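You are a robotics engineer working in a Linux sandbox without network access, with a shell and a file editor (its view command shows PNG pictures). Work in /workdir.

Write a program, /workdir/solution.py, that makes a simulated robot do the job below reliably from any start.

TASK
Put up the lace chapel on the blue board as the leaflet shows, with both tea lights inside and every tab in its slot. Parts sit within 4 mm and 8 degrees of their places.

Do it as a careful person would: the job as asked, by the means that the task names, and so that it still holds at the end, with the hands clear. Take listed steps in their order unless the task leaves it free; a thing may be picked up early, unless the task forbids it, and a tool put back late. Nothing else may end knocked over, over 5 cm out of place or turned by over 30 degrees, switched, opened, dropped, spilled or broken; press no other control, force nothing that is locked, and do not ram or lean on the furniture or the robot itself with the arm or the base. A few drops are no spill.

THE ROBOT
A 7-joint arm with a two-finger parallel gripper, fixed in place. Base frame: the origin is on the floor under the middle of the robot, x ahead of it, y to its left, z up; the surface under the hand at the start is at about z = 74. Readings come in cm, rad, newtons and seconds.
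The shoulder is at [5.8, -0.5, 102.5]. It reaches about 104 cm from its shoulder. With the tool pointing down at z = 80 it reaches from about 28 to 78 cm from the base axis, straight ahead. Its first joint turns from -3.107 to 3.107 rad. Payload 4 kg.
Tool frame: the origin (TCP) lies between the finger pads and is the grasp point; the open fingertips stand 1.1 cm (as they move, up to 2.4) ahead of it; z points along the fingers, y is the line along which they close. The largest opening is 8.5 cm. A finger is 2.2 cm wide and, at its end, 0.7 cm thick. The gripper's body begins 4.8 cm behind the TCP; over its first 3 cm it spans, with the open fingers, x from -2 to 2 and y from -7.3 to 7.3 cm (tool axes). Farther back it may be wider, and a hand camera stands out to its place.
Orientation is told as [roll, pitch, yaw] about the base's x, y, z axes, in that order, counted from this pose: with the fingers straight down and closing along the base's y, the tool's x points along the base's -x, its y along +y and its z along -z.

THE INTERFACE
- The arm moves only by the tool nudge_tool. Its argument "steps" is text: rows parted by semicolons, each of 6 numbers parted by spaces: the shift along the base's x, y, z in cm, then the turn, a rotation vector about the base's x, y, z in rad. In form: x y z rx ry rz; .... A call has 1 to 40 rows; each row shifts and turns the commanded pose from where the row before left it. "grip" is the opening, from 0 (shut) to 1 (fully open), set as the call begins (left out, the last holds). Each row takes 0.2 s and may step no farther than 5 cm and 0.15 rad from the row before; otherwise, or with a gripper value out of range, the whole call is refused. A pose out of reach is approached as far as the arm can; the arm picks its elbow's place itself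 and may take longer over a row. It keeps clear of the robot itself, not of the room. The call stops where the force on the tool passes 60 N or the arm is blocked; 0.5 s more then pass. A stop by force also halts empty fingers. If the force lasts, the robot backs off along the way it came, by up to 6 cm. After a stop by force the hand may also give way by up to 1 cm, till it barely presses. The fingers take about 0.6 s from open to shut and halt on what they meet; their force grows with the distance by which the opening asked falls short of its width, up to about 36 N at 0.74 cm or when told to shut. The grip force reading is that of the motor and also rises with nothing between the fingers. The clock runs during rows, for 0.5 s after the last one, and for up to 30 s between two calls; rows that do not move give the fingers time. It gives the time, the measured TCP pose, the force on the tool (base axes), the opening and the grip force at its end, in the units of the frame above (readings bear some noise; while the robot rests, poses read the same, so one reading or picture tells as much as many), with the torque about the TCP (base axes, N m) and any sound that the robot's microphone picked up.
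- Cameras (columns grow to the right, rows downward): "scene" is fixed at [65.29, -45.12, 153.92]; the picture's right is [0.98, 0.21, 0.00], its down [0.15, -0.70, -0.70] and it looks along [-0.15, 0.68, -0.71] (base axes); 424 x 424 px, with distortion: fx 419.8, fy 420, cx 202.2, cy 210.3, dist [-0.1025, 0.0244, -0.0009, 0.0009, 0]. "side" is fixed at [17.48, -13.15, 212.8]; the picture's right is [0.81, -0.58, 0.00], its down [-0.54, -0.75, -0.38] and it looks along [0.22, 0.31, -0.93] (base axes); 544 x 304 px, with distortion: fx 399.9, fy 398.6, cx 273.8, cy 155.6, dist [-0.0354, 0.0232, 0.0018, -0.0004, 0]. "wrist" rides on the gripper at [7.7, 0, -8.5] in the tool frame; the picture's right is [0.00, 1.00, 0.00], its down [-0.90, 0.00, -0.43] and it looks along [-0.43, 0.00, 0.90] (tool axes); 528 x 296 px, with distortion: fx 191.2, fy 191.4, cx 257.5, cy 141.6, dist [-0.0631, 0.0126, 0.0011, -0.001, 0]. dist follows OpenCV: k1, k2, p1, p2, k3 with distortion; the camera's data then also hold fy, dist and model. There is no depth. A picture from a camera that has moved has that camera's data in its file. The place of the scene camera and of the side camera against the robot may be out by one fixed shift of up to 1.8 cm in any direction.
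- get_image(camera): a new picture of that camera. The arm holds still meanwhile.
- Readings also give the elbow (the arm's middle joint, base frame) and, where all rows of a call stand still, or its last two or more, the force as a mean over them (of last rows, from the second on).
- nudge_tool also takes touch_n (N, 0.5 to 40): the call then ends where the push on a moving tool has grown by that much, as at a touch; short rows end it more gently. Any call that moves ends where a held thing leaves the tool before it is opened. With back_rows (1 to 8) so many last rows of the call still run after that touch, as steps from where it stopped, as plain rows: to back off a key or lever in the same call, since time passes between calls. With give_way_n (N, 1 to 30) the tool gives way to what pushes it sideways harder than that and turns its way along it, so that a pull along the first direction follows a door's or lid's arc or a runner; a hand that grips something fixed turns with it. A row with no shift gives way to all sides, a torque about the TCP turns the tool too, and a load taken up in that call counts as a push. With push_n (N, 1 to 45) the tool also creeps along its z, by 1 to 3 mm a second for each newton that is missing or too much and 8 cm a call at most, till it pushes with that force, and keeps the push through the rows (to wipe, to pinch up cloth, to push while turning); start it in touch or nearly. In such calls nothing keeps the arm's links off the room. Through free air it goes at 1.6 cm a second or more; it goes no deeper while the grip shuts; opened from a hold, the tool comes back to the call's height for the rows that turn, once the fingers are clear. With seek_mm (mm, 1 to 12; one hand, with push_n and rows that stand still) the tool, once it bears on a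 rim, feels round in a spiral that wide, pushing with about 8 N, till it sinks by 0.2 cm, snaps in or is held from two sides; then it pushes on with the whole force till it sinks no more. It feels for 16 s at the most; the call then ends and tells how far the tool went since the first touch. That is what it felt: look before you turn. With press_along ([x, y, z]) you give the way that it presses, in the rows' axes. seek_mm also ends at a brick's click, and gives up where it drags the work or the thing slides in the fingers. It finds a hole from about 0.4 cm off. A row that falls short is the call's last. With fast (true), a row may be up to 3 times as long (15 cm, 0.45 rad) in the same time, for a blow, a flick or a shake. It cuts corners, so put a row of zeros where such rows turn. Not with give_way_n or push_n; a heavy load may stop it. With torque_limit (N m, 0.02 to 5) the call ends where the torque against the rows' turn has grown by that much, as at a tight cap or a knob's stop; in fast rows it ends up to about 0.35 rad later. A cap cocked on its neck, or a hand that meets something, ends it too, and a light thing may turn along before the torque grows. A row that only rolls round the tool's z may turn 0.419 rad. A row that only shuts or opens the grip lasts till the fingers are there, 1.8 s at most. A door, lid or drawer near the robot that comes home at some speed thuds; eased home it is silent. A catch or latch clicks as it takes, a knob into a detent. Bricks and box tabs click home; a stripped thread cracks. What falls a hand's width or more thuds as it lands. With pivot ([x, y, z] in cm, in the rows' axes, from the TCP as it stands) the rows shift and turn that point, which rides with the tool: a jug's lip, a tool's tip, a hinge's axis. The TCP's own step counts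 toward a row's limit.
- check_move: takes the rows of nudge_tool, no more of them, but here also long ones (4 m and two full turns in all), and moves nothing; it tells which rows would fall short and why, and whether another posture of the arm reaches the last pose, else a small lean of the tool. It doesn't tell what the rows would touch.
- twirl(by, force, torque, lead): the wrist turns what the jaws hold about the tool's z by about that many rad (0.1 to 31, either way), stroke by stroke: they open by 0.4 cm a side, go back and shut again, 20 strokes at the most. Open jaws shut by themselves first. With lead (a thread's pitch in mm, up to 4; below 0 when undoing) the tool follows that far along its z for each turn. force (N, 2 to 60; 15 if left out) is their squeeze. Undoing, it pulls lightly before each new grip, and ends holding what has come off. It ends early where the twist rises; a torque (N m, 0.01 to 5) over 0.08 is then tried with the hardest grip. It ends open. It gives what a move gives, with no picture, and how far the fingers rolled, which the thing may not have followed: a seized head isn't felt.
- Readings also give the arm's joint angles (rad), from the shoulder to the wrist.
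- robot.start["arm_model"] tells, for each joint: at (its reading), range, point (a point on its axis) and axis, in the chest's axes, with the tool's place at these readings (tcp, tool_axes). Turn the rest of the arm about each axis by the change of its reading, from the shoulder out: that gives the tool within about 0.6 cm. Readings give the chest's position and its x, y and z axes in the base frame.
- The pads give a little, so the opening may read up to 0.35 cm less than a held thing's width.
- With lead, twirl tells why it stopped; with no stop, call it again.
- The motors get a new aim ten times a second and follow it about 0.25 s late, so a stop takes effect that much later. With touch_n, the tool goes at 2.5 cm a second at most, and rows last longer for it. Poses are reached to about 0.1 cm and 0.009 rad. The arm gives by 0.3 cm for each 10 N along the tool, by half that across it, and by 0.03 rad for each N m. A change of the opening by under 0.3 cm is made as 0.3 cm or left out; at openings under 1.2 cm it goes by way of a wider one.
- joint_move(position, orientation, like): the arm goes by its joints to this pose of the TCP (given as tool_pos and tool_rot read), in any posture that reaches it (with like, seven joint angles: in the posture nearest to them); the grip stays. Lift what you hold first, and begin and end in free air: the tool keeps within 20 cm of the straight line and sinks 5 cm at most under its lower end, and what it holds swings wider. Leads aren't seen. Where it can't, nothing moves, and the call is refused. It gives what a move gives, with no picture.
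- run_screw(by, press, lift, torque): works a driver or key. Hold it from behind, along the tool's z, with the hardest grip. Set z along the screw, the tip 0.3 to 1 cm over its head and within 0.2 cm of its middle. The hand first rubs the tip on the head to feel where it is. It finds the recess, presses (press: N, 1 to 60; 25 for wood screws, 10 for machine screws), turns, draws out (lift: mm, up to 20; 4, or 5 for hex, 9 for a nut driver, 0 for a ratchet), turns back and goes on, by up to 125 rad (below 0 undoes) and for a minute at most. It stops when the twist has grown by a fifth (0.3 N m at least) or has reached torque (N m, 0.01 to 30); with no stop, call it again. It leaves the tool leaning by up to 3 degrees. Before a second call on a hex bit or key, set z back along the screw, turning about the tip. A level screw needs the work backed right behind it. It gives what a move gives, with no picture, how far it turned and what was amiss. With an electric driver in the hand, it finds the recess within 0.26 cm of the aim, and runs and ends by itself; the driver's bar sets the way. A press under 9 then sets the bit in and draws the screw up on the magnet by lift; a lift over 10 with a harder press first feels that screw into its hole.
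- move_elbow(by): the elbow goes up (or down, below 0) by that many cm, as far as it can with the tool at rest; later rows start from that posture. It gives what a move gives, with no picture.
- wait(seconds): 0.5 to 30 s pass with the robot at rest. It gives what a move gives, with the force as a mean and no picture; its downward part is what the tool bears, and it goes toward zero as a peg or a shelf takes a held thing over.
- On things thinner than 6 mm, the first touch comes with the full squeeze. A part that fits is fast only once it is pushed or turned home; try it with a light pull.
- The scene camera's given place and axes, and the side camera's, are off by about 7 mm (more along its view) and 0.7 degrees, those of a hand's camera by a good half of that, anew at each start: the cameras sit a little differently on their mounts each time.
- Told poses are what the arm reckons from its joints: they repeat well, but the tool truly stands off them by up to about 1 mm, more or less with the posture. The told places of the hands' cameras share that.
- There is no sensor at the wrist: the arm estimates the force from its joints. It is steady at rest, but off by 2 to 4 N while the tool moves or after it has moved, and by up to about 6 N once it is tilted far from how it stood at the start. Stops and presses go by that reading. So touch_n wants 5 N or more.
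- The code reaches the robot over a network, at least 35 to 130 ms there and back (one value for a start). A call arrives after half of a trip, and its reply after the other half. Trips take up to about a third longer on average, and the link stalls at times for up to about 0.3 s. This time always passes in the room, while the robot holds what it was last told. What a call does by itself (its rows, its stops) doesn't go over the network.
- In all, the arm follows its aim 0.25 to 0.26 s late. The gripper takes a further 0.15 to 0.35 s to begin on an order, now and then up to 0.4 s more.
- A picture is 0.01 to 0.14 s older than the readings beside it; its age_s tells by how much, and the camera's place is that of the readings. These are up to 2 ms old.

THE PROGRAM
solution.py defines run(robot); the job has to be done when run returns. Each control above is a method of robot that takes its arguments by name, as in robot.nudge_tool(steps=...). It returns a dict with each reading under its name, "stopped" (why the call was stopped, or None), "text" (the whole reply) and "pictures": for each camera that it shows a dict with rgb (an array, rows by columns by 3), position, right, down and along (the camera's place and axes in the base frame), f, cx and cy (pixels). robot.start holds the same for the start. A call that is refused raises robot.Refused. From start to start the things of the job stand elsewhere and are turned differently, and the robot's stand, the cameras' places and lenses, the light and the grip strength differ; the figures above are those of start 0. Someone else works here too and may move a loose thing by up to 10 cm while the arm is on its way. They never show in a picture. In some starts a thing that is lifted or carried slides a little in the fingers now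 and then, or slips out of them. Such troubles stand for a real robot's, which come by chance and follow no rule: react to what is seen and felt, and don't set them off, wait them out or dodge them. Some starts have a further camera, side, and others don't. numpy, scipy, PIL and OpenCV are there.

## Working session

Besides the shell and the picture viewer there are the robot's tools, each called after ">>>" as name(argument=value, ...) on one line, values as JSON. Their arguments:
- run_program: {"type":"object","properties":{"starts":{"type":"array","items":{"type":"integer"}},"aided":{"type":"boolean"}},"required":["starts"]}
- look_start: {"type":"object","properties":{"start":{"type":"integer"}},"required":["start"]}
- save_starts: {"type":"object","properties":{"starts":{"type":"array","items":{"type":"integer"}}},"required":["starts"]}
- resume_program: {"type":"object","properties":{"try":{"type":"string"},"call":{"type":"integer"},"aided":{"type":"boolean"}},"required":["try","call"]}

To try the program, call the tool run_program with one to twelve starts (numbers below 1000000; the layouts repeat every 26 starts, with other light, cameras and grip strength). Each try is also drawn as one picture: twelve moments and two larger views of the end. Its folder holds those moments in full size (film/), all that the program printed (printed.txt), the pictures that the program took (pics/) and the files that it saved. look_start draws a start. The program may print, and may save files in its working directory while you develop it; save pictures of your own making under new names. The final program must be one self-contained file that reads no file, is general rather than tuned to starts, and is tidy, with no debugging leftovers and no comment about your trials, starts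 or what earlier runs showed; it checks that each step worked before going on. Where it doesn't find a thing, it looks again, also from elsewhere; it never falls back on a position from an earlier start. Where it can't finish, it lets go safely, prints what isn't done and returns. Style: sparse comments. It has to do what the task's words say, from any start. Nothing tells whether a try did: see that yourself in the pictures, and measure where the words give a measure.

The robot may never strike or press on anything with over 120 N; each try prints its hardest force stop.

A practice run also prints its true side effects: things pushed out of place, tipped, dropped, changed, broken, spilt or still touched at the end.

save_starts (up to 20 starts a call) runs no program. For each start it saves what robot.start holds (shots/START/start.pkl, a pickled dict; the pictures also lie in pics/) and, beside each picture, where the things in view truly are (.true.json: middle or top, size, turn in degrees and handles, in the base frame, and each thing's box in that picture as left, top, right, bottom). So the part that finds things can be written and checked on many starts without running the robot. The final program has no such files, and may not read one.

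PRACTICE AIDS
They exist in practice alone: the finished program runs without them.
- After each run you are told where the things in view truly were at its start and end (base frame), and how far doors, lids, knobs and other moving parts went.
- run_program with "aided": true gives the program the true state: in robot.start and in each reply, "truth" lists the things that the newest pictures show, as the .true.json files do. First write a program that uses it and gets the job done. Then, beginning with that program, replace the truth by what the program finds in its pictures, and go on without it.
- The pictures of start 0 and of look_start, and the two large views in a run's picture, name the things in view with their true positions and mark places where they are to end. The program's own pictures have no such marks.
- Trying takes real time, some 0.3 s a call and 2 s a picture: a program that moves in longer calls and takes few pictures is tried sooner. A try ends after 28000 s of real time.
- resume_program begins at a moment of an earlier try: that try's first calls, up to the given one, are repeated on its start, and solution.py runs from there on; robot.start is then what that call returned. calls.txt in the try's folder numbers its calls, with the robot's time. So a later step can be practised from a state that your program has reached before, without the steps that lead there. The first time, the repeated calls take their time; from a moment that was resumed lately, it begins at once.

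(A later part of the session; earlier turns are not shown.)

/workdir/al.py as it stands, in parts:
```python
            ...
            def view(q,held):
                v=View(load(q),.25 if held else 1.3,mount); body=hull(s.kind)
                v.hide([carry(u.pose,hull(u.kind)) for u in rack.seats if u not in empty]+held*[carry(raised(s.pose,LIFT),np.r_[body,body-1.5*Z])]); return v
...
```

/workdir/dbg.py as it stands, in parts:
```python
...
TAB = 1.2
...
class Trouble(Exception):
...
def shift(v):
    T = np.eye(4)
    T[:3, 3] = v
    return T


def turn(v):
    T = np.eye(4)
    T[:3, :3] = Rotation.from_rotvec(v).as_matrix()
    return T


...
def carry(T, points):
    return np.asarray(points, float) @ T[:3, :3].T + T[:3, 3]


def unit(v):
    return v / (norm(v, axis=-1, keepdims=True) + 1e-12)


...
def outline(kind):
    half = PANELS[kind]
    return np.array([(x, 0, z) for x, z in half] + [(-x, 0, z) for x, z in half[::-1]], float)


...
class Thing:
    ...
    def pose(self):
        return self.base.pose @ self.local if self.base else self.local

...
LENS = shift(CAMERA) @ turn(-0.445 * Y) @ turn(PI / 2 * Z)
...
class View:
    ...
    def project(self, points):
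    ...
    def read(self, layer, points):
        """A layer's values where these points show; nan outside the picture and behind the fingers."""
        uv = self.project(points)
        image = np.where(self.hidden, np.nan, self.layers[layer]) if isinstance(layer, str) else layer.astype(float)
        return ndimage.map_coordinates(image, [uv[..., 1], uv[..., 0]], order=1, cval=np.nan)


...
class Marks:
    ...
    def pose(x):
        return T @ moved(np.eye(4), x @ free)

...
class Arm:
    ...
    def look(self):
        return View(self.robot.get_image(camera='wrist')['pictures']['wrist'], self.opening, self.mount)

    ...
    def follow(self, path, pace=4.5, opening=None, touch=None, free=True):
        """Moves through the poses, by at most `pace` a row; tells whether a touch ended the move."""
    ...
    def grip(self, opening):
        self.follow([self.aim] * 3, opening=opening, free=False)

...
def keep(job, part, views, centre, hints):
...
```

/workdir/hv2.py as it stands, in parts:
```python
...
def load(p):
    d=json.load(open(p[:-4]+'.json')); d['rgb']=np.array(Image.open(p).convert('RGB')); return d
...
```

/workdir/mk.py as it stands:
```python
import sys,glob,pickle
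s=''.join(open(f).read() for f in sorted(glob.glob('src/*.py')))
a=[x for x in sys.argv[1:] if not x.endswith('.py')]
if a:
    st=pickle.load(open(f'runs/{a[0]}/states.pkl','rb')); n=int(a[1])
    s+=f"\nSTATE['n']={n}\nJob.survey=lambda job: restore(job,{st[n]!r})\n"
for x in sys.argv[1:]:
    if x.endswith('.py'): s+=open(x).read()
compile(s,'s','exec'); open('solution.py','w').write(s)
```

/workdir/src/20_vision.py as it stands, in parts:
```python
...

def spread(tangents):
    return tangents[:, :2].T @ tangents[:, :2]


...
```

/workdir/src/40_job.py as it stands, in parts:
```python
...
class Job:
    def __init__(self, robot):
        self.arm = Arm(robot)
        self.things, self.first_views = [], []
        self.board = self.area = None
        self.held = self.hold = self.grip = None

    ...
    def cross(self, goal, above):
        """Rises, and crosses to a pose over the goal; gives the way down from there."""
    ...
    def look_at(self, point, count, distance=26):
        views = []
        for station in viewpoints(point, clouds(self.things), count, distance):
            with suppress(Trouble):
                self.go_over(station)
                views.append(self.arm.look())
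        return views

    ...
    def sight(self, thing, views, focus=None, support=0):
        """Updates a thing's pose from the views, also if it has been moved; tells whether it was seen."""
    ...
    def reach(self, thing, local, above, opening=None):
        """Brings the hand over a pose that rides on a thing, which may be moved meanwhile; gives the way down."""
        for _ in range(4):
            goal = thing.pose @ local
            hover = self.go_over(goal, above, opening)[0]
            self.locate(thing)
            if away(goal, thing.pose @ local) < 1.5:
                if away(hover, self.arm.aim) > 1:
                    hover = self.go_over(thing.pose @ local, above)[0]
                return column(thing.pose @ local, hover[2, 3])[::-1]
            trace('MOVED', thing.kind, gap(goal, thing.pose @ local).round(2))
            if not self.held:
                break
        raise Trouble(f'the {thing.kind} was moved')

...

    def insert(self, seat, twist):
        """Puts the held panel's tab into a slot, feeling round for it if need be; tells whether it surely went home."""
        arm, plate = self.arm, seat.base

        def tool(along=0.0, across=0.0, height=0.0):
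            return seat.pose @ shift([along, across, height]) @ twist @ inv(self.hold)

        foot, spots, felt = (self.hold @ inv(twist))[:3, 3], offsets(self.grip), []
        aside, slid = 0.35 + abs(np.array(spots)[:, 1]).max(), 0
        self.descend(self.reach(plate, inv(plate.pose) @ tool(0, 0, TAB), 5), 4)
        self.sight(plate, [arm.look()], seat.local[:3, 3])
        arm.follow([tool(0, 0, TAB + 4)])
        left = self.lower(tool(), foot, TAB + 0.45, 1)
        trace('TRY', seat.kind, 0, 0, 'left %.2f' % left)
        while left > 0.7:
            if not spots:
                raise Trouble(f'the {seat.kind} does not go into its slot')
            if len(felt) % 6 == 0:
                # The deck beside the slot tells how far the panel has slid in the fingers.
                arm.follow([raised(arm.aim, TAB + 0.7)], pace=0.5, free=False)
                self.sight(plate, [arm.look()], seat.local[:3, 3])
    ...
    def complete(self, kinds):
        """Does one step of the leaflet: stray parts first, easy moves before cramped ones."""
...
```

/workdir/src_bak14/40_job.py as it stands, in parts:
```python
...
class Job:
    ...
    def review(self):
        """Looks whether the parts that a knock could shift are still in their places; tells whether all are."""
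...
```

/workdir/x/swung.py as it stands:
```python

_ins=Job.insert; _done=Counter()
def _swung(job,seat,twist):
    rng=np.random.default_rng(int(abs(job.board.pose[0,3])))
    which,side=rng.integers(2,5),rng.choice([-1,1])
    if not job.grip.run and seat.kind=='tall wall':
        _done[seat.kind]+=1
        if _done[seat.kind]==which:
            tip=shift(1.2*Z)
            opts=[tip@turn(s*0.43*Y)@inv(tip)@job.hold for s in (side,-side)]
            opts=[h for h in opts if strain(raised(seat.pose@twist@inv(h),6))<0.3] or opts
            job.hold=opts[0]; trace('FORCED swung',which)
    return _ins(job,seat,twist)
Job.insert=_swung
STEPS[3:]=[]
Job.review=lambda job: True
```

View /workdir/v/a.png

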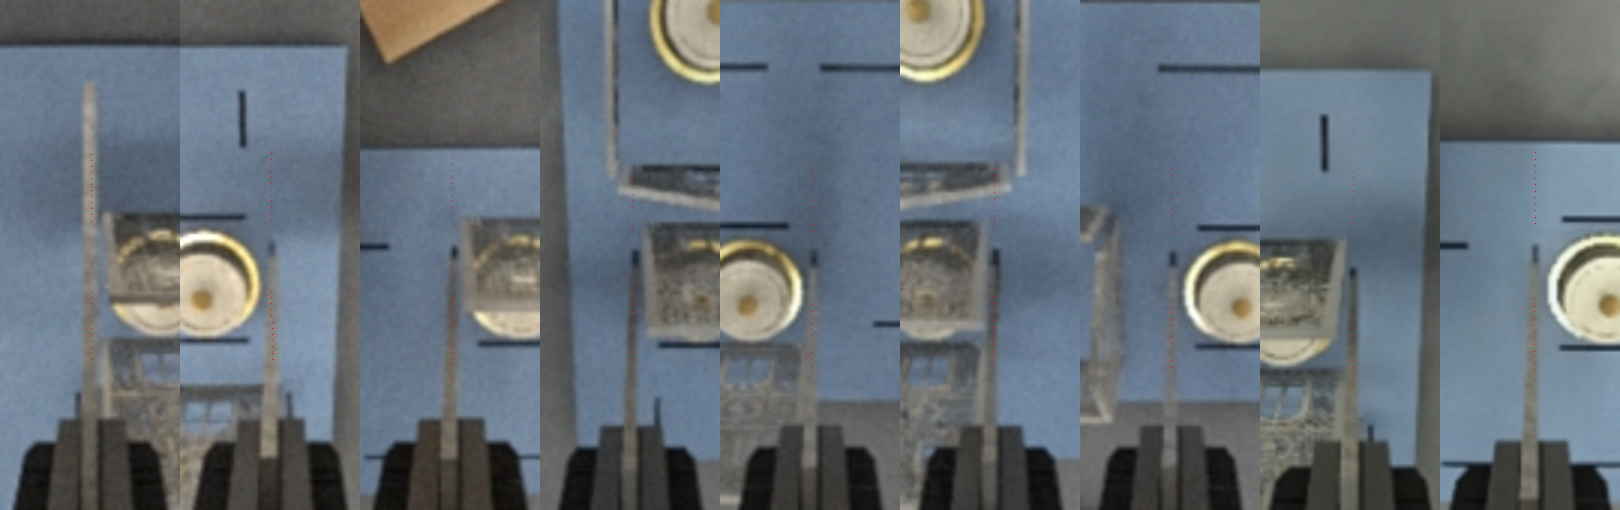

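```bash
cd /workdir && cat > hv3.py <<'E'
from hv2 import *
def counts(view, kind, T):
    corners, normal = carry(T, outline(kind)), T[:3, 1]
    end = corners[view.project(corners)[:, 1].argmin()]
    outward = np.linspace(1.2, 3.5, 12)[:, None, None] * unit(np.cross(normal, np.cross(normal, view.pose[:3, 1])))
    points = end + np.array([-outward, outward]) + np.linspace(-0.6, 0.6, 25)[:, None] * normal
    red, blue = [view.read(view.layers[layer], points) for layer in ('r', 'blue')]
    edge = ((blue < 0.7) & (red > 0.7 * red[..., [0, -1]].min(-1, keepdims=True)))[..., 6:-6].any(-1)
    return (~edge[0]).sum(), (edge[1] & (blue[1][:, [0, -1]] > 0.9).all(-1)).sum()
R=pickle.load(open('hv.pkl','rb')); out={}
for q,kind,mount,T in R:
    v=View(load(q),0.25,mount); tip=v.told@inv(LENS)@shift(1.2*Z)
    for a in (0,0.5,-0.5):
        c=counts(v,kind,tip@turn(a*Y)@inv(tip)@T); out.setdefault((kind,a),[]).append(c)
        if a==0 and max(c)>2 and kind in('tall wall','gable','long wall'): print(q,kind,c)
for k,c in out.items():
    c=np.array(c); print(k,'missing',np.bincount(c[:,0],minlength=13),'extra',np.bincount(c[:,1],minlength=13))
E
python3 hv3.py
```

```text
keep/pics676/459_wrist.png tall wall (np.int64(0), np.int64(9))
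('long wall', 0) missing [80  0  0  0  0  0  0  0  0  0  0  0  0] extra [80  0  0  0  0  0  0  0  0  0  0  0  0]
('long wall', 0.5) missing [79  1  0  0  0  0  0  0  0  0  0  0  0] extra [80  0  0  0  0  0  0  0  0  0  0  0  0]
('long wall', -0.5) missing [80  0  0  0  0  0  0  0  0  0  0  0  0] extra [80  0  0  0  0  0  0  0  0  0  0  0  0]
('gable', 0) missing [79  1  0  0  0  0  0  0  0  0  0  0  0] extra [80  0  0  0  0  0  0  0  0  0  0  0  0]
('gable', 0.5) missing [ 5  3  5  3  4 22 18 16  4  0  0  0  0] extra [80  0  0  0  0  0  0  0  0  0  0  0  0]
('gable', -0.5) missing [80  0  0  0  0  0  0  0  0  0  0  0  0] extra [24  5  6 13 13  4  3  3  5  3  0  0  1]
('tall wall', 0) missing [157   0   0   0   0   0   0   0   0   0   0   0   0] extra [156   0   0   0   0   0   0   0   0   1   0   0   0]
('tall wall', 0.5) missing [ 2  0  1  4  5 48 17  3 21 20 19 16  1] extra [156   0   1   0   0   0   0   0   0   0   0   0   0]
('tall wall', -0.5) missing [126  27   3   1   0   0   0   0   0   0   0   0   0] extra [137  10   4   1   1   1   1   0   0   0   0   2   0]
('fence', 0) missing [154   1   0   0   0   0   0   0   0   0   0   0   0] extra [128   0   0   0   0   0   0   0   0   0   0   3  24]
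('fence', 0.5) missing [155   0   0   0   0   0   0   0   0   0   0   0   0] extra [128   0   0   0   0   0   0   0   0   0   0   1  26]
('fence', -0.5) missing [148   5   2   0   0   0   0   0   0   0   0   0   0] extra [124   3   0   1   0   0   0   0   0   0   1  12  14]
('fir', 0) missing [ 4  3 12 16 33  6  4 15 17  7  0  0  0] extra [116   1   0   0   0   0   0   0   0   0   0   0   0]
('fir', 0.5) missing [ 3  0  0  0  1  2  2 17 20  8  2 13 49] extra [117   0   0   0   0   0   0   0   0   0   0   0   0]
('fir', -0.5) missing [65  2  2  1  1  4  3  2  6  3  9 14  5] extra [97 11  6  0  1  1  0  1  0  0  0  0  0]
```

```bash
cd /workdir && python3 - <<'E'
def rep(p,a,b):
    s=open(p).read(); assert s.count(a)==1,a; open(p,'w').write(s.replace(a,b))
rep('src/20_vision.py','def spread(tangents):','''def swung(view, kind, T):
    """Whether a held wall, which shows edge-on against the board, ends far from where it would at this pose."""
    corners, normal = carry(T, outline(kind)), T[:3, 1]
    end = corners[view.project(corners)[:, 1].argmin()]
    outward = np.linspace(1.2, 3.5, 12)[:, None, None] * unit(np.cross(normal, np.cross(normal, view.pose[:3, 1])))
    points = end + np.array([-outward, outward]) + np.linspace(-0.6, 0.6, 25)[:, None] * normal
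    red, blue = [view.read(view.layers[layer], points) for layer in ('r', 'blue')]
    within, beyond = ((blue < 0.7) & (red > 0.7 * red[..., [0, -1]].min(-1, keepdims=True)))[..., 6:-6].any(-1)
    return max((~within).sum(), (beyond & (blue[1][:, [0, -1]] > 0.9).all(1)).sum()) > 3


def spread(tangents):''')
rep('src/40_job.py','''        self.sight(plate, [arm.look()], seat.local[:3, 3])
        arm.follow([tool(0, 0, TAB + 4)])
''','''        view = arm.look()
        self.sight(plate, [view], seat.local[:3, 3])
        self.check_hold(view, seat)
        arm.follow([tool(0, 0, TAB + 4)])
''')
rep('src/40_job.py','''    def insert(self, seat, twist):''','''    def check_hold(self, view, seat):
        """Rejects a high wall that has swung in the fingers, once for each seat."""
        edge_on = seat.kind in ('gable', 'tall wall') and not self.grip.run
        if edge_on and seat not in self.doubted and swung(view, seat.kind, self.arm.pose @ self.hold):
            self.doubted.append(seat)
            raise Trouble(f'the {seat.kind} has turned in the fingers')

    def insert(self, seat, twist):''')
rep('src/40_job.py',"        self.things, self.first_views = [], []\n","        self.things, self.first_views, self.doubted = [], [], []\n")
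rep('src/40_job.py','''        for _ in range(4):
            self.complete(sum(steps, ()))
            views = self.look_at(carry(self.board.pose, 7 * Z), 7, 30)
            self.sight(self.board, views)
            keep(self, self.board, views, None, None)
            review(views)
            if not any(thing.astray for thing in self.things):
                return
''','''        for repairs in range(4):
            views = self.look_at(carry(self.board.pose, 7 * Z), 7, 30)
            self.sight(self.board, views)
            review(views)
            if repairs == 3 or not any(thing.astray for thing in self.things):
                return
            self.complete(sum(steps, ()))
''')
E
sed -i 's/0.43/0.6/; /^STEPS/d; /^Job.review/d' x/swung.py && cat >> x/swung.py <<'E'
_build=Job.build
Job.build=lambda job,steps,review: _build(job,steps,review) if ('tall wall',) in steps else None
E
python3 mk.py x/swung.py
```

```text
(no output)
```

>>> run_program(starts=[676,5,10,17])

```text
start 676: the program ran to its end; ended at 1260 s after 889 calls; force stops 0; side effects: none; picture: runs/080_start676/film.png
truly, at the start (base frame, cm): blue slotted board middle [55.3, 22.1, 75.1], turned -136.0 degrees; lace fence middle [28.5, 31.1, 76.8], turned -41.0 degrees; lace fence middle [31.0, 34.0, 76.8], turned -41.0 degrees; lace fence middle [33.4, 36.9, 76.8], turned -41.0 degrees; lace fence middle [35.9, 39.7, 76.8], turned -41.0 degrees; tall lace wall middle [38.5, 42.7, 81.1], turned -41.0 degrees; tall lace wall middle [41.0, 45.6, 81.1], turned -41.0 degrees; tall lace wall middle [43.5, 48.4, 81.1], turned -41.0 degrees; tall lace wall middle [46.0, 51.3, 81.1], turned -41.0 degrees; lace fir middle [69.6, -2.6, 79.2], turned -20.0 degrees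; lace fir middle [70.9, 1.0, 79.2], turned -20.0 degrees; lace fir middle [72.2, 4.5, 79.2], turned -20.0 degrees; long lace wall middle [73.5, 8.1, 77.9], turned -20.0 degrees; long lace wall middle [74.7, 11.7, 77.9], turned -20.0 degrees; lace gable middle [76.0, 15.3, 79.9], turned -20.0 degrees; lace gable middle [77.3, 18.9, 79.9], turned -20.0 degrees
truly, at the end (base frame, cm): blue slotted board middle [55.2, 22.1, 75.1], turned -136.0 degrees; lace fence middle [28.4, 31.0, 76.8], turned -41.0 degrees; lace fence middle [30.9, 33.9, 76.8], turned -41.0 degrees; lace fence middle [33.4, 36.7, 76.8], turned -41.0 degrees; lace fence middle [35.8, 39.6, 76.8], turned -41.0 degrees; tall lace wall middle [60.1, 26.8, 81.1], turned 44.0 degrees; tall lace wall middle [64.1, 26.7, 81.1], turned 134.0 degrees; tall lace wall middle [60.2, 23.0, 81.1], turned 134.0 degrees; tall lace wall middle [64.0, 22.8, 81.1], turned -136.0 degrees; lace fir middle [69.7, -2.6, 79.2], turned -19.0 degrees; lace fir middle [70.9, 0.9, 79.2], turned -19.0 degrees; lace fir middle [72.2, 4.5, 79.2], turned -19.0 degrees; long lace wall middle [56.9, 14.8, 77.9], turned 44.0 degrees; long lace wall middle [51.9, 20.0, 77.9], turned 44.0 degrees; lace gable middle [50.4, 13.6, 79.9], turned -46.0 degrees; lace gable middle [58.2, 21.2, 79.9], turned -46.0 degrees
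Not in place: 1 x spire, 1 x roof, 4 x fence, 3 x fir

start 5: the program ran to its end; ended at 778 s after 468 calls; force stops 0; side effects: none; picture: runs/080_start5/film.png
truly, at the start (base frame, cm): blue slotted board middle [47.4, 28.0, 75.1], turned -40.0 degrees; lace fence middle [18.6, 31.8, 76.8], turned -47.0 degrees; lace fence middle [21.4, 34.4, 76.8], turned -47.0 degrees; lace fence middle [24.2, 37.0, 76.8], turned -47.0 degrees; lace fence middle [26.9, 39.6, 76.8], turned -47.0 degrees; tall lace wall middle [29.8, 42.3, 81.1], turned -47.0 degrees; tall lace wall middle [32.6, 44.9, 81.1], turned -47.0 degrees; tall lace wall middle [35.3, 47.5, 81.1], turned -47.0 degrees; tall lace wall middle [38.1, 50.1, 81.1], turned -47.0 degrees; lace fir middle [60.0, -4.7, 79.2], turned -33.0 degrees; lace fir middle [62.1, -1.5, 79.2], turned -33.0 degrees; lace fir middle [64.2, 1.7, 79.2], turned -33.0 degrees; long lace wall middle [66.2, 4.8, 77.9], turned -33.0 degrees; long lace wall middle [68.3, 8.0, 77.9], turned -33.0 degrees; lace gable middle [70.4, 11.2, 79.9], turned -33.0 degrees; lace gable middle [72.5, 14.4, 79.9], turned -33.0 degrees
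truly, at the end (base frame, cm): blue slotted board middle [47.4, 28.0, 75.1], turned -40.0 degrees; lace fence middle [18.5, 31.6, 76.8], turned -47.0 degrees; lace fence middle [21.3, 34.3, 76.8], turned -47.0 degrees; lace fence middle [24.0, 36.9, 76.8], turned -47.0 degrees; lace fence middle [26.8, 39.5, 76.8], turned -47.0 degrees; tall lace wall middle [46.1, 32.7, 81.1], turned -130.0 degrees; tall lace wall middle [42.2, 32.5, 81.1], turned 140.0 degrees; tall lace wall middle [41.8, 36.5, 81.1], turned 50.0 degrees; tall lace wall middle [45.8, 36.7, 81.1], turned 140.0 degrees; lace fir middle [60.0, -4.8, 79.2], turned -33.0 degrees; lace fir middle [62.1, -1.6, 79.2], turned -33.0 degrees; lace fir middle [64.1, 1.6, 79.2], turned -33.0 degrees; long lace wall middle [49.9, 24.9, 77.9], turned -40.0 degrees; long lace wall middle [54.5, 30.4, 77.9], turned -40.0 degrees; lace gable middle [56.4, 24.1, 79.9], turned 50.0 degrees; lace gable middle [48.0, 31.2, 79.9], turned 50.0 degrees
Not in place: 1 x spire, 1 x roof, 4 x fence, 3 x fir

start 10: the program ran to its end; ended at 703 s after 452 calls; force stops 0; side effects: none; picture: runs/080_start10/film.png
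truly, at the start (base frame, cm): blue slotted board middle [46.4, -27.4, 75.1], turned -156.0 degrees; lace fence middle [30.1, -7.2, 76.8], turned -88.0 degrees; lace fence middle [33.9, -7.1, 76.8], turned -88.0 degrees; lace fence middle [37.7, -6.9, 76.8], turned -88.0 degrees; lace fence middle [41.5, -6.8, 76.8], turned -88.0 degrees; tall lace wall middle [45.5, -6.6, 81.1], turned -88.0 degrees; tall lace wall middle [49.3, -6.4, 81.1], turned -88.0 degrees; tall lace wall middle [53.1, -6.3, 81.1], turned -88.0 degrees; tall lace wall middle [56.9, -6.1, 81.1], turned -88.0 degrees; lace fir middle [39.1, -58.4, 79.2], turned -86.0 degrees; lace fir middle [42.9, -58.2, 79.2], turned -86.0 degrees; lace fir middle [46.7, -57.9, 79.2], turned -86.0 degrees; long lace wall middle [50.5, -57.6, 77.9], turned -86.0 degrees; long lace wall middle [54.3, -57.4, 77.9], turned -86.0 degrees; lace gable middle [58.1, -57.1, 79.9], turned -86.0 degrees; lace gable middle [61.9, -56.8, 79.9], turned -86.0 degrees
truly, at the end (base frame, cm): blue slotted board middle [46.4, -27.3, 75.1], turned -157.0 degrees; lace fence middle [30.2, -7.2, 76.8], turned -88.0 degrees; lace fence middle [34.0, -7.1, 76.8], turned -88.0 degrees; lace fence middle [37.8, -6.9, 76.8], turned -88.0 degrees; lace fence middle [41.6, -6.8, 76.8], turned -88.0 degrees; tall lace wall middle [51.0, -28.3, 81.1], turned -67.0 degrees; tall lace wall middle [52.7, -24.8, 81.1], turned 23.0 degrees; tall lace wall middle [56.3, -26.0, 81.1], turned -67.0 degrees; tall lace wall middle [54.8, -29.7, 81.1], turned 23.0 degrees; lace fir middle [39.1, -58.4, 79.2], turned -86.0 degrees; lace fir middle [42.9, -58.2, 79.2], turned -86.0 degrees; lace fir middle [46.7, -57.9, 79.2], turned -86.0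 degrees; long lace wall middle [42.5, -28.1, 77.9], turned 23.0 degrees; long lace wall middle [45.4, -34.7, 77.9], turned 23.0 degrees; lace gable middle [48.9, -29.3, 79.9], turned -67.0 degrees; lace gable middle [38.8, -33.6, 79.9], turned 113.0 degrees
Not in place: 1 x spire, 1 x roof, 4 x fence, 3 x fir

start 17: the program ran to its end; ended at 1234 s after 730 calls; force stops 0; side effects: none; picture: runs/080_start17/film.png
truly, at the start (base frame, cm): blue slotted board middle [52.6, 32.6, 75.1], turned -45.0 degrees; lace fence middle [25.2, 36.6, 76.8], turned -42.0 degrees; lace fence middle [27.7, 39.4, 76.8], turned -42.0 degrees; lace fence middle [30.3, 42.3, 76.8], turned -42.0 degrees; lace fence middle [32.8, 45.1, 76.8], turned -42.0 degrees; tall lace wall middle [35.4, 48.0, 81.1], turned -42.0 degrees; tall lace wall middle [37.9, 50.9, 81.1], turned -42.0 degrees; tall lace wall middle [40.4, 53.7, 81.1], turned -42.0 degrees; tall lace wall middle [43.0, 56.6, 81.1], turned -42.0 degrees; lace fir middle [65.9, 1.7, 79.2], turned -37.0 degrees; lace fir middle [68.2, 4.7, 79.2], turned -37.0 degrees; lace fir middle [70.5, 7.8, 79.2], turned -37.0 degrees; long lace wall middle [72.8, 10.8, 77.9], turned -37.0 degrees; long lace wall middle [75.1, 13.8, 77.9], turned -37.0 degrees; lace gable middle [77.3, 16.9, 79.9], turned -37.0 degrees; lace gable middle [79.6, 19.9, 79.9], turned -37.0 degrees
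truly, at the end (base frame, cm): blue slotted board middle [52.7, 32.3, 75.1], turned -45.0 degrees; lace fence middle [25.2, 36.6, 76.8], turned -42.0 degrees; lace fence middle [27.8, 39.4, 76.8], turned -42.0 degrees; lace fence middle [30.3, 42.2, 76.8], turned -42.0 degrees; lace fence middle [32.8, 45.1, 76.8], turned -42.0 degrees; tall lace wall middle [52.0, 37.0, 81.1], turned 45.0 degrees; tall lace wall middle [47.9, 37.2, 81.1], turned 135.0 degrees; tall lace wall middle [48.1, 41.0, 81.1], turned -135.0 degrees; tall lace wall middle [51.9, 41.1, 81.1], turned 135.0 degrees; lace fir middle [65.9, 1.7, 79.2], turned -37.0 degrees; lace fir middle [68.2, 4.7, 79.2], turned -37.0 degrees; lace fir middle [70.5, 7.8, 79.2], turned -37.0 degrees; long lace wall middle [54.8, 29.0, 77.9], turned -45.0 degrees; long lace wall middle [60.0, 34.0, 77.9], turned -45.0 degrees; lace gable middle [61.3, 27.6, 79.9], turned 45.0 degrees; lace gable middle [53.5, 35.4, 79.9], turned 45.0 degrees
Not in place: 1 x spire, 1 x roof, 4 x fence, 3 x fir
```

```bash
cd /workdir; for r in runs/080_*; do echo == $r $(grep -c TRY $r/log.txt); grep -E "FORCED|TROUBLE|FOUND|WALLS" $r/log.txt | cut -c1-80 | head -20; done; python3 fin.py; cp solution.py keep/final_081.py; diff keep/final_075.py solution.py
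```

```text
== runs/080_start10 11
 305  430.6 FORCED swung 3
 309  439.7 TROUBLE the tall wall has turned in the fingers [ 53.09 -24.22  23.1
 342  491.5 FOUND 1.25 ('tall wall', [[0.002, -1.0, 0.029, 49.123], [-0.009, -0.
 407  622.5 FOUND 1.42 ('tall wall', [[0.915, -0.403, 0.013, 52.628], [0.403, 0.
 449  699.3 WALLS tall wall [ -4.    2.8 -90. ] 0.49
== runs/080_start17 29
  56  122.1 TROUBLE the tea light was moved [88.62 25.78  0.21] 80.9
 102  197.4 FOUND 1.88 ('tea light', [[0.655, -0.756, -0.003, 57.429], [0.756, 0
 368  539.7 FORCED swung 4
 530  700.7 FOUND 1.01 ('tall wall', [[0.004, -0.71, -0.704, 59.601], [0.01, 0.7
 547  744.3 FOUND 1.16 ('tall wall', [[-0.041, 0.717, -0.696, 59.539], [-0.057, 
 569  834.9 FOUND 0.98 ('tall wall', [[0.013, 0.718, -0.696, 59.567], [0.015, -0
 586  886.3 FOUND 1.09 ('tall wall', [[-0.055, 0.717, -0.695, 59.661], [-0.079, 
 614  987.8 FOUND 1.20 ('tall wall', [[-0.196, 0.45, -0.871, 61.934], [0.284, -0
 635 1050.1 FOUND 1.22 ('tall wall', [[-0.181, 0.457, -0.871, 62.004], [0.295, -
 684 1155.0 FOUND 1.75 ('tall wall', [[-0.743, -0.669, 0.003, 42.921], [0.669, -
 727 1229.9 WALLS tall wall [ -4.    2.8 -90. ] 0.55
== runs/080_start5 9
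 251  368.9 FORCED swung 2
 343  500.4 WALLS tall wall [-9.6  2.8 90. ] 0.18
 343  500.4 WALLS spare 1.44
 359  538.0 FOUND 1.57 ('tall wall', [[0.804, 0.018, -0.594, 41.597], [-0.594, -
 403  624.2 FOUND 1.84 ('tall wall', [[0.761, 0.024, -0.649, 58.799], [-0.648, -
 446  712.9 FOUND 1.71 ('tall wall', [[-0.647, 0.762, -0.024, 41.837], [-0.762, 
 465  765.0 WALLS tall wall [-6.8  5.6  0. ] 0.32
 465  765.0 WALLS spare 0.15
== runs/080_start676 51
 243  354.3 FOUND 1.61 ('long wall', [[-0.719, 0.694, -0.007, 56.966], [-0.695, 
 362  520.3 FORCED swung 4
 664  772.5 TROUBLE the tall wall does not go into its slot [59.85 26.44 44.21] 
 693  835.1 FOUND 1.14 ('tall wall', [[-0.0, 0.65, 0.76, 36.003], [-0.002, 0.76,
 741  942.5 FOUND 1.75 ('tall wall', [[0.674, 0.11, 0.73, 38.732], [0.738, -0.12
 758  985.2 FOUND 1.70 ('tall wall', [[0.67, 0.116, 0.734, 38.68], [0.742, -0.08
 798 1078.9 FOUND 1.78 ('tall wall', [[0.715, 0.004, -0.699, 46.801], [0.699, -0
 843 1178.9 FOUND 1.44 ('tall wall', [[0.739, 0.673, 0.019, 38.451], [-0.674, 0.
 886 1257.1 WALLS tall wall [-9.6  2.8 90. ] 0.57
unused score in search
unused score in search
2010 lines
629a630,640
> def swung(view, kind, T):
>     """Whether a held wall, which shows edge-on against the board, ends far from where it would at this pose."""
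>     corners, normal = carry(T, outline(kind)), T[:3, 1]
>     end = corners[view.project(corners)[:, 1].argmin()]
>     outward = np.linspace(1.2, 3.5, 12)[:, None, None] * unit(np.cross(normal, np.cross(normal, view.pose[:3, 1])))
>     points = end + np.array([-outward, outward]) + np.linspace(-0.6, 0.6, 25)[:, None] * normal
>     red, blue = [view.read(view.layers[layer], points) for layer in ('r', 'blue')]
>     within, beyond = ((blue < 0.7) & (red > 0.7 * red[..., [0, -1]].min(-1, keepdims=True)))[..., 6:-6].any(-1)
>     return max((~within).sum(), (beyond & (blue[1][:, [0, -1]] > 0.9).all(1)).sum()) > 3
> 
> 
1003c1014
<     def press(self, goal, point, beyond=0.35):
---
>     def press(self, goal, point, beyond):
1435c1446
<         self.things, self.first_views = [], []
---
>         self.things, self.first_views, self.doubted = [], [], []
1706a1718,1724
>     def check_hold(self, view, seat):
>         """Rejects a high wall that has swung in the fingers, once for each seat."""
>         edge_on = seat.kind in ('gable', 'tall wall') and not self.grip.run
>         if edge_on and seat not in self.doubted and swung(view, seat.kind, self.arm.pose @ self.hold):
>             self.doubted.append(seat)
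>             raise Trouble(f'the {seat.kind} has turned in the fingers')
> 
1717c1735,1737
<         self.sight(plate, [arm.look()], seat.local[:3, 3])
---
>         view = arm.look()
>         self.sight(plate, [view], seat.local[:3, 3])
>         self.check_hold(view, seat)
1719c1739
<         left = self.lower(tool(), foot, TAB + 0.45, 0.35)
---
>         left = self.lower(tool(), foot, TAB + 0.45, 1)
1728c1748
<                 excess = arm.press(tool(0, aside, TAB), foot, 1.0)
---
>                 excess = arm.press(tool(0, aside, TAB), foot, 1)
1733c1753
<             left = arm.press(tool(along, across), foot)
---
>             left = arm.press(tool(along, across), foot, 1)
1738c1758,1760
<         return left < 0.25 or not felt
---
>         if left < -0.75:
>             raise Trouble(f'the {seat.kind} gives way in the fingers')
>         return -0.15 < left < (0.25 if felt else 0.7)
1932,1935c1954,1967
<     def review(self):
<         """Looks whether the parts that a knock could shift are still in their places; tells whether all are."""
<         views = self.look_at(carry(self.board.pose, 7 * Z), 7, 30)
<         self.sight(self.board, views)
---
>     def review_walls(self, views):
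>         """Marks the wall that shows least in its place as astray, if one like it is seen elsewhere."""
>         def presence(wall):
>             mark_evidence(views, wall.kind, [thing for thing in self.things if thing is not wall])
>             return overlap(views, wall.kind, wall.pose)
> 
>         part = min([thing for thing in self.things if thing.kind in PANELS and thing.root is self.board], key=presence)
>         if presence(part) < 0.35:
>             score, T = find_fallen(views, self.first_views, part.kind, self.things, self.board.pose[:3, 3])
>             if score > 0.7:
>                 part.base, part.local, part.astray = None, T, True
> 
>     def review_rest(self, views):
>         """Marks the fences, firs and roofs that are out of place as astray."""
1944d1975
<         return not any(thing.astray for thing in self.things)
1946,1947c1977,1979
<     def build(self):
<         for kinds in STEPS:
---
>     def build(self, steps, review):
>         """Does some of the leaflet's steps, then looks whether their parts are in place and mends what is not."""
>         for kinds in steps:
1949,1952c1981,1987
<         repairs = 0
<         while not self.review() and repairs < 3:
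<             self.complete(HEIGHT)
<             repairs += 1
---
>         for repairs in range(4):
>             views = self.look_at(carry(self.board.pose, 7 * Z), 7, 30)
>             self.sight(self.board, views)
>             review(views)
>             if repairs == 3 or not any(thing.astray for thing in self.things):
>                 return
>             self.complete(sum(steps, ()))
1970c2005,2006
<         job.build()
---
>         job.build(STEPS[:3], job.review_walls)
>         job.build(STEPS[3:], job.review_rest)
```

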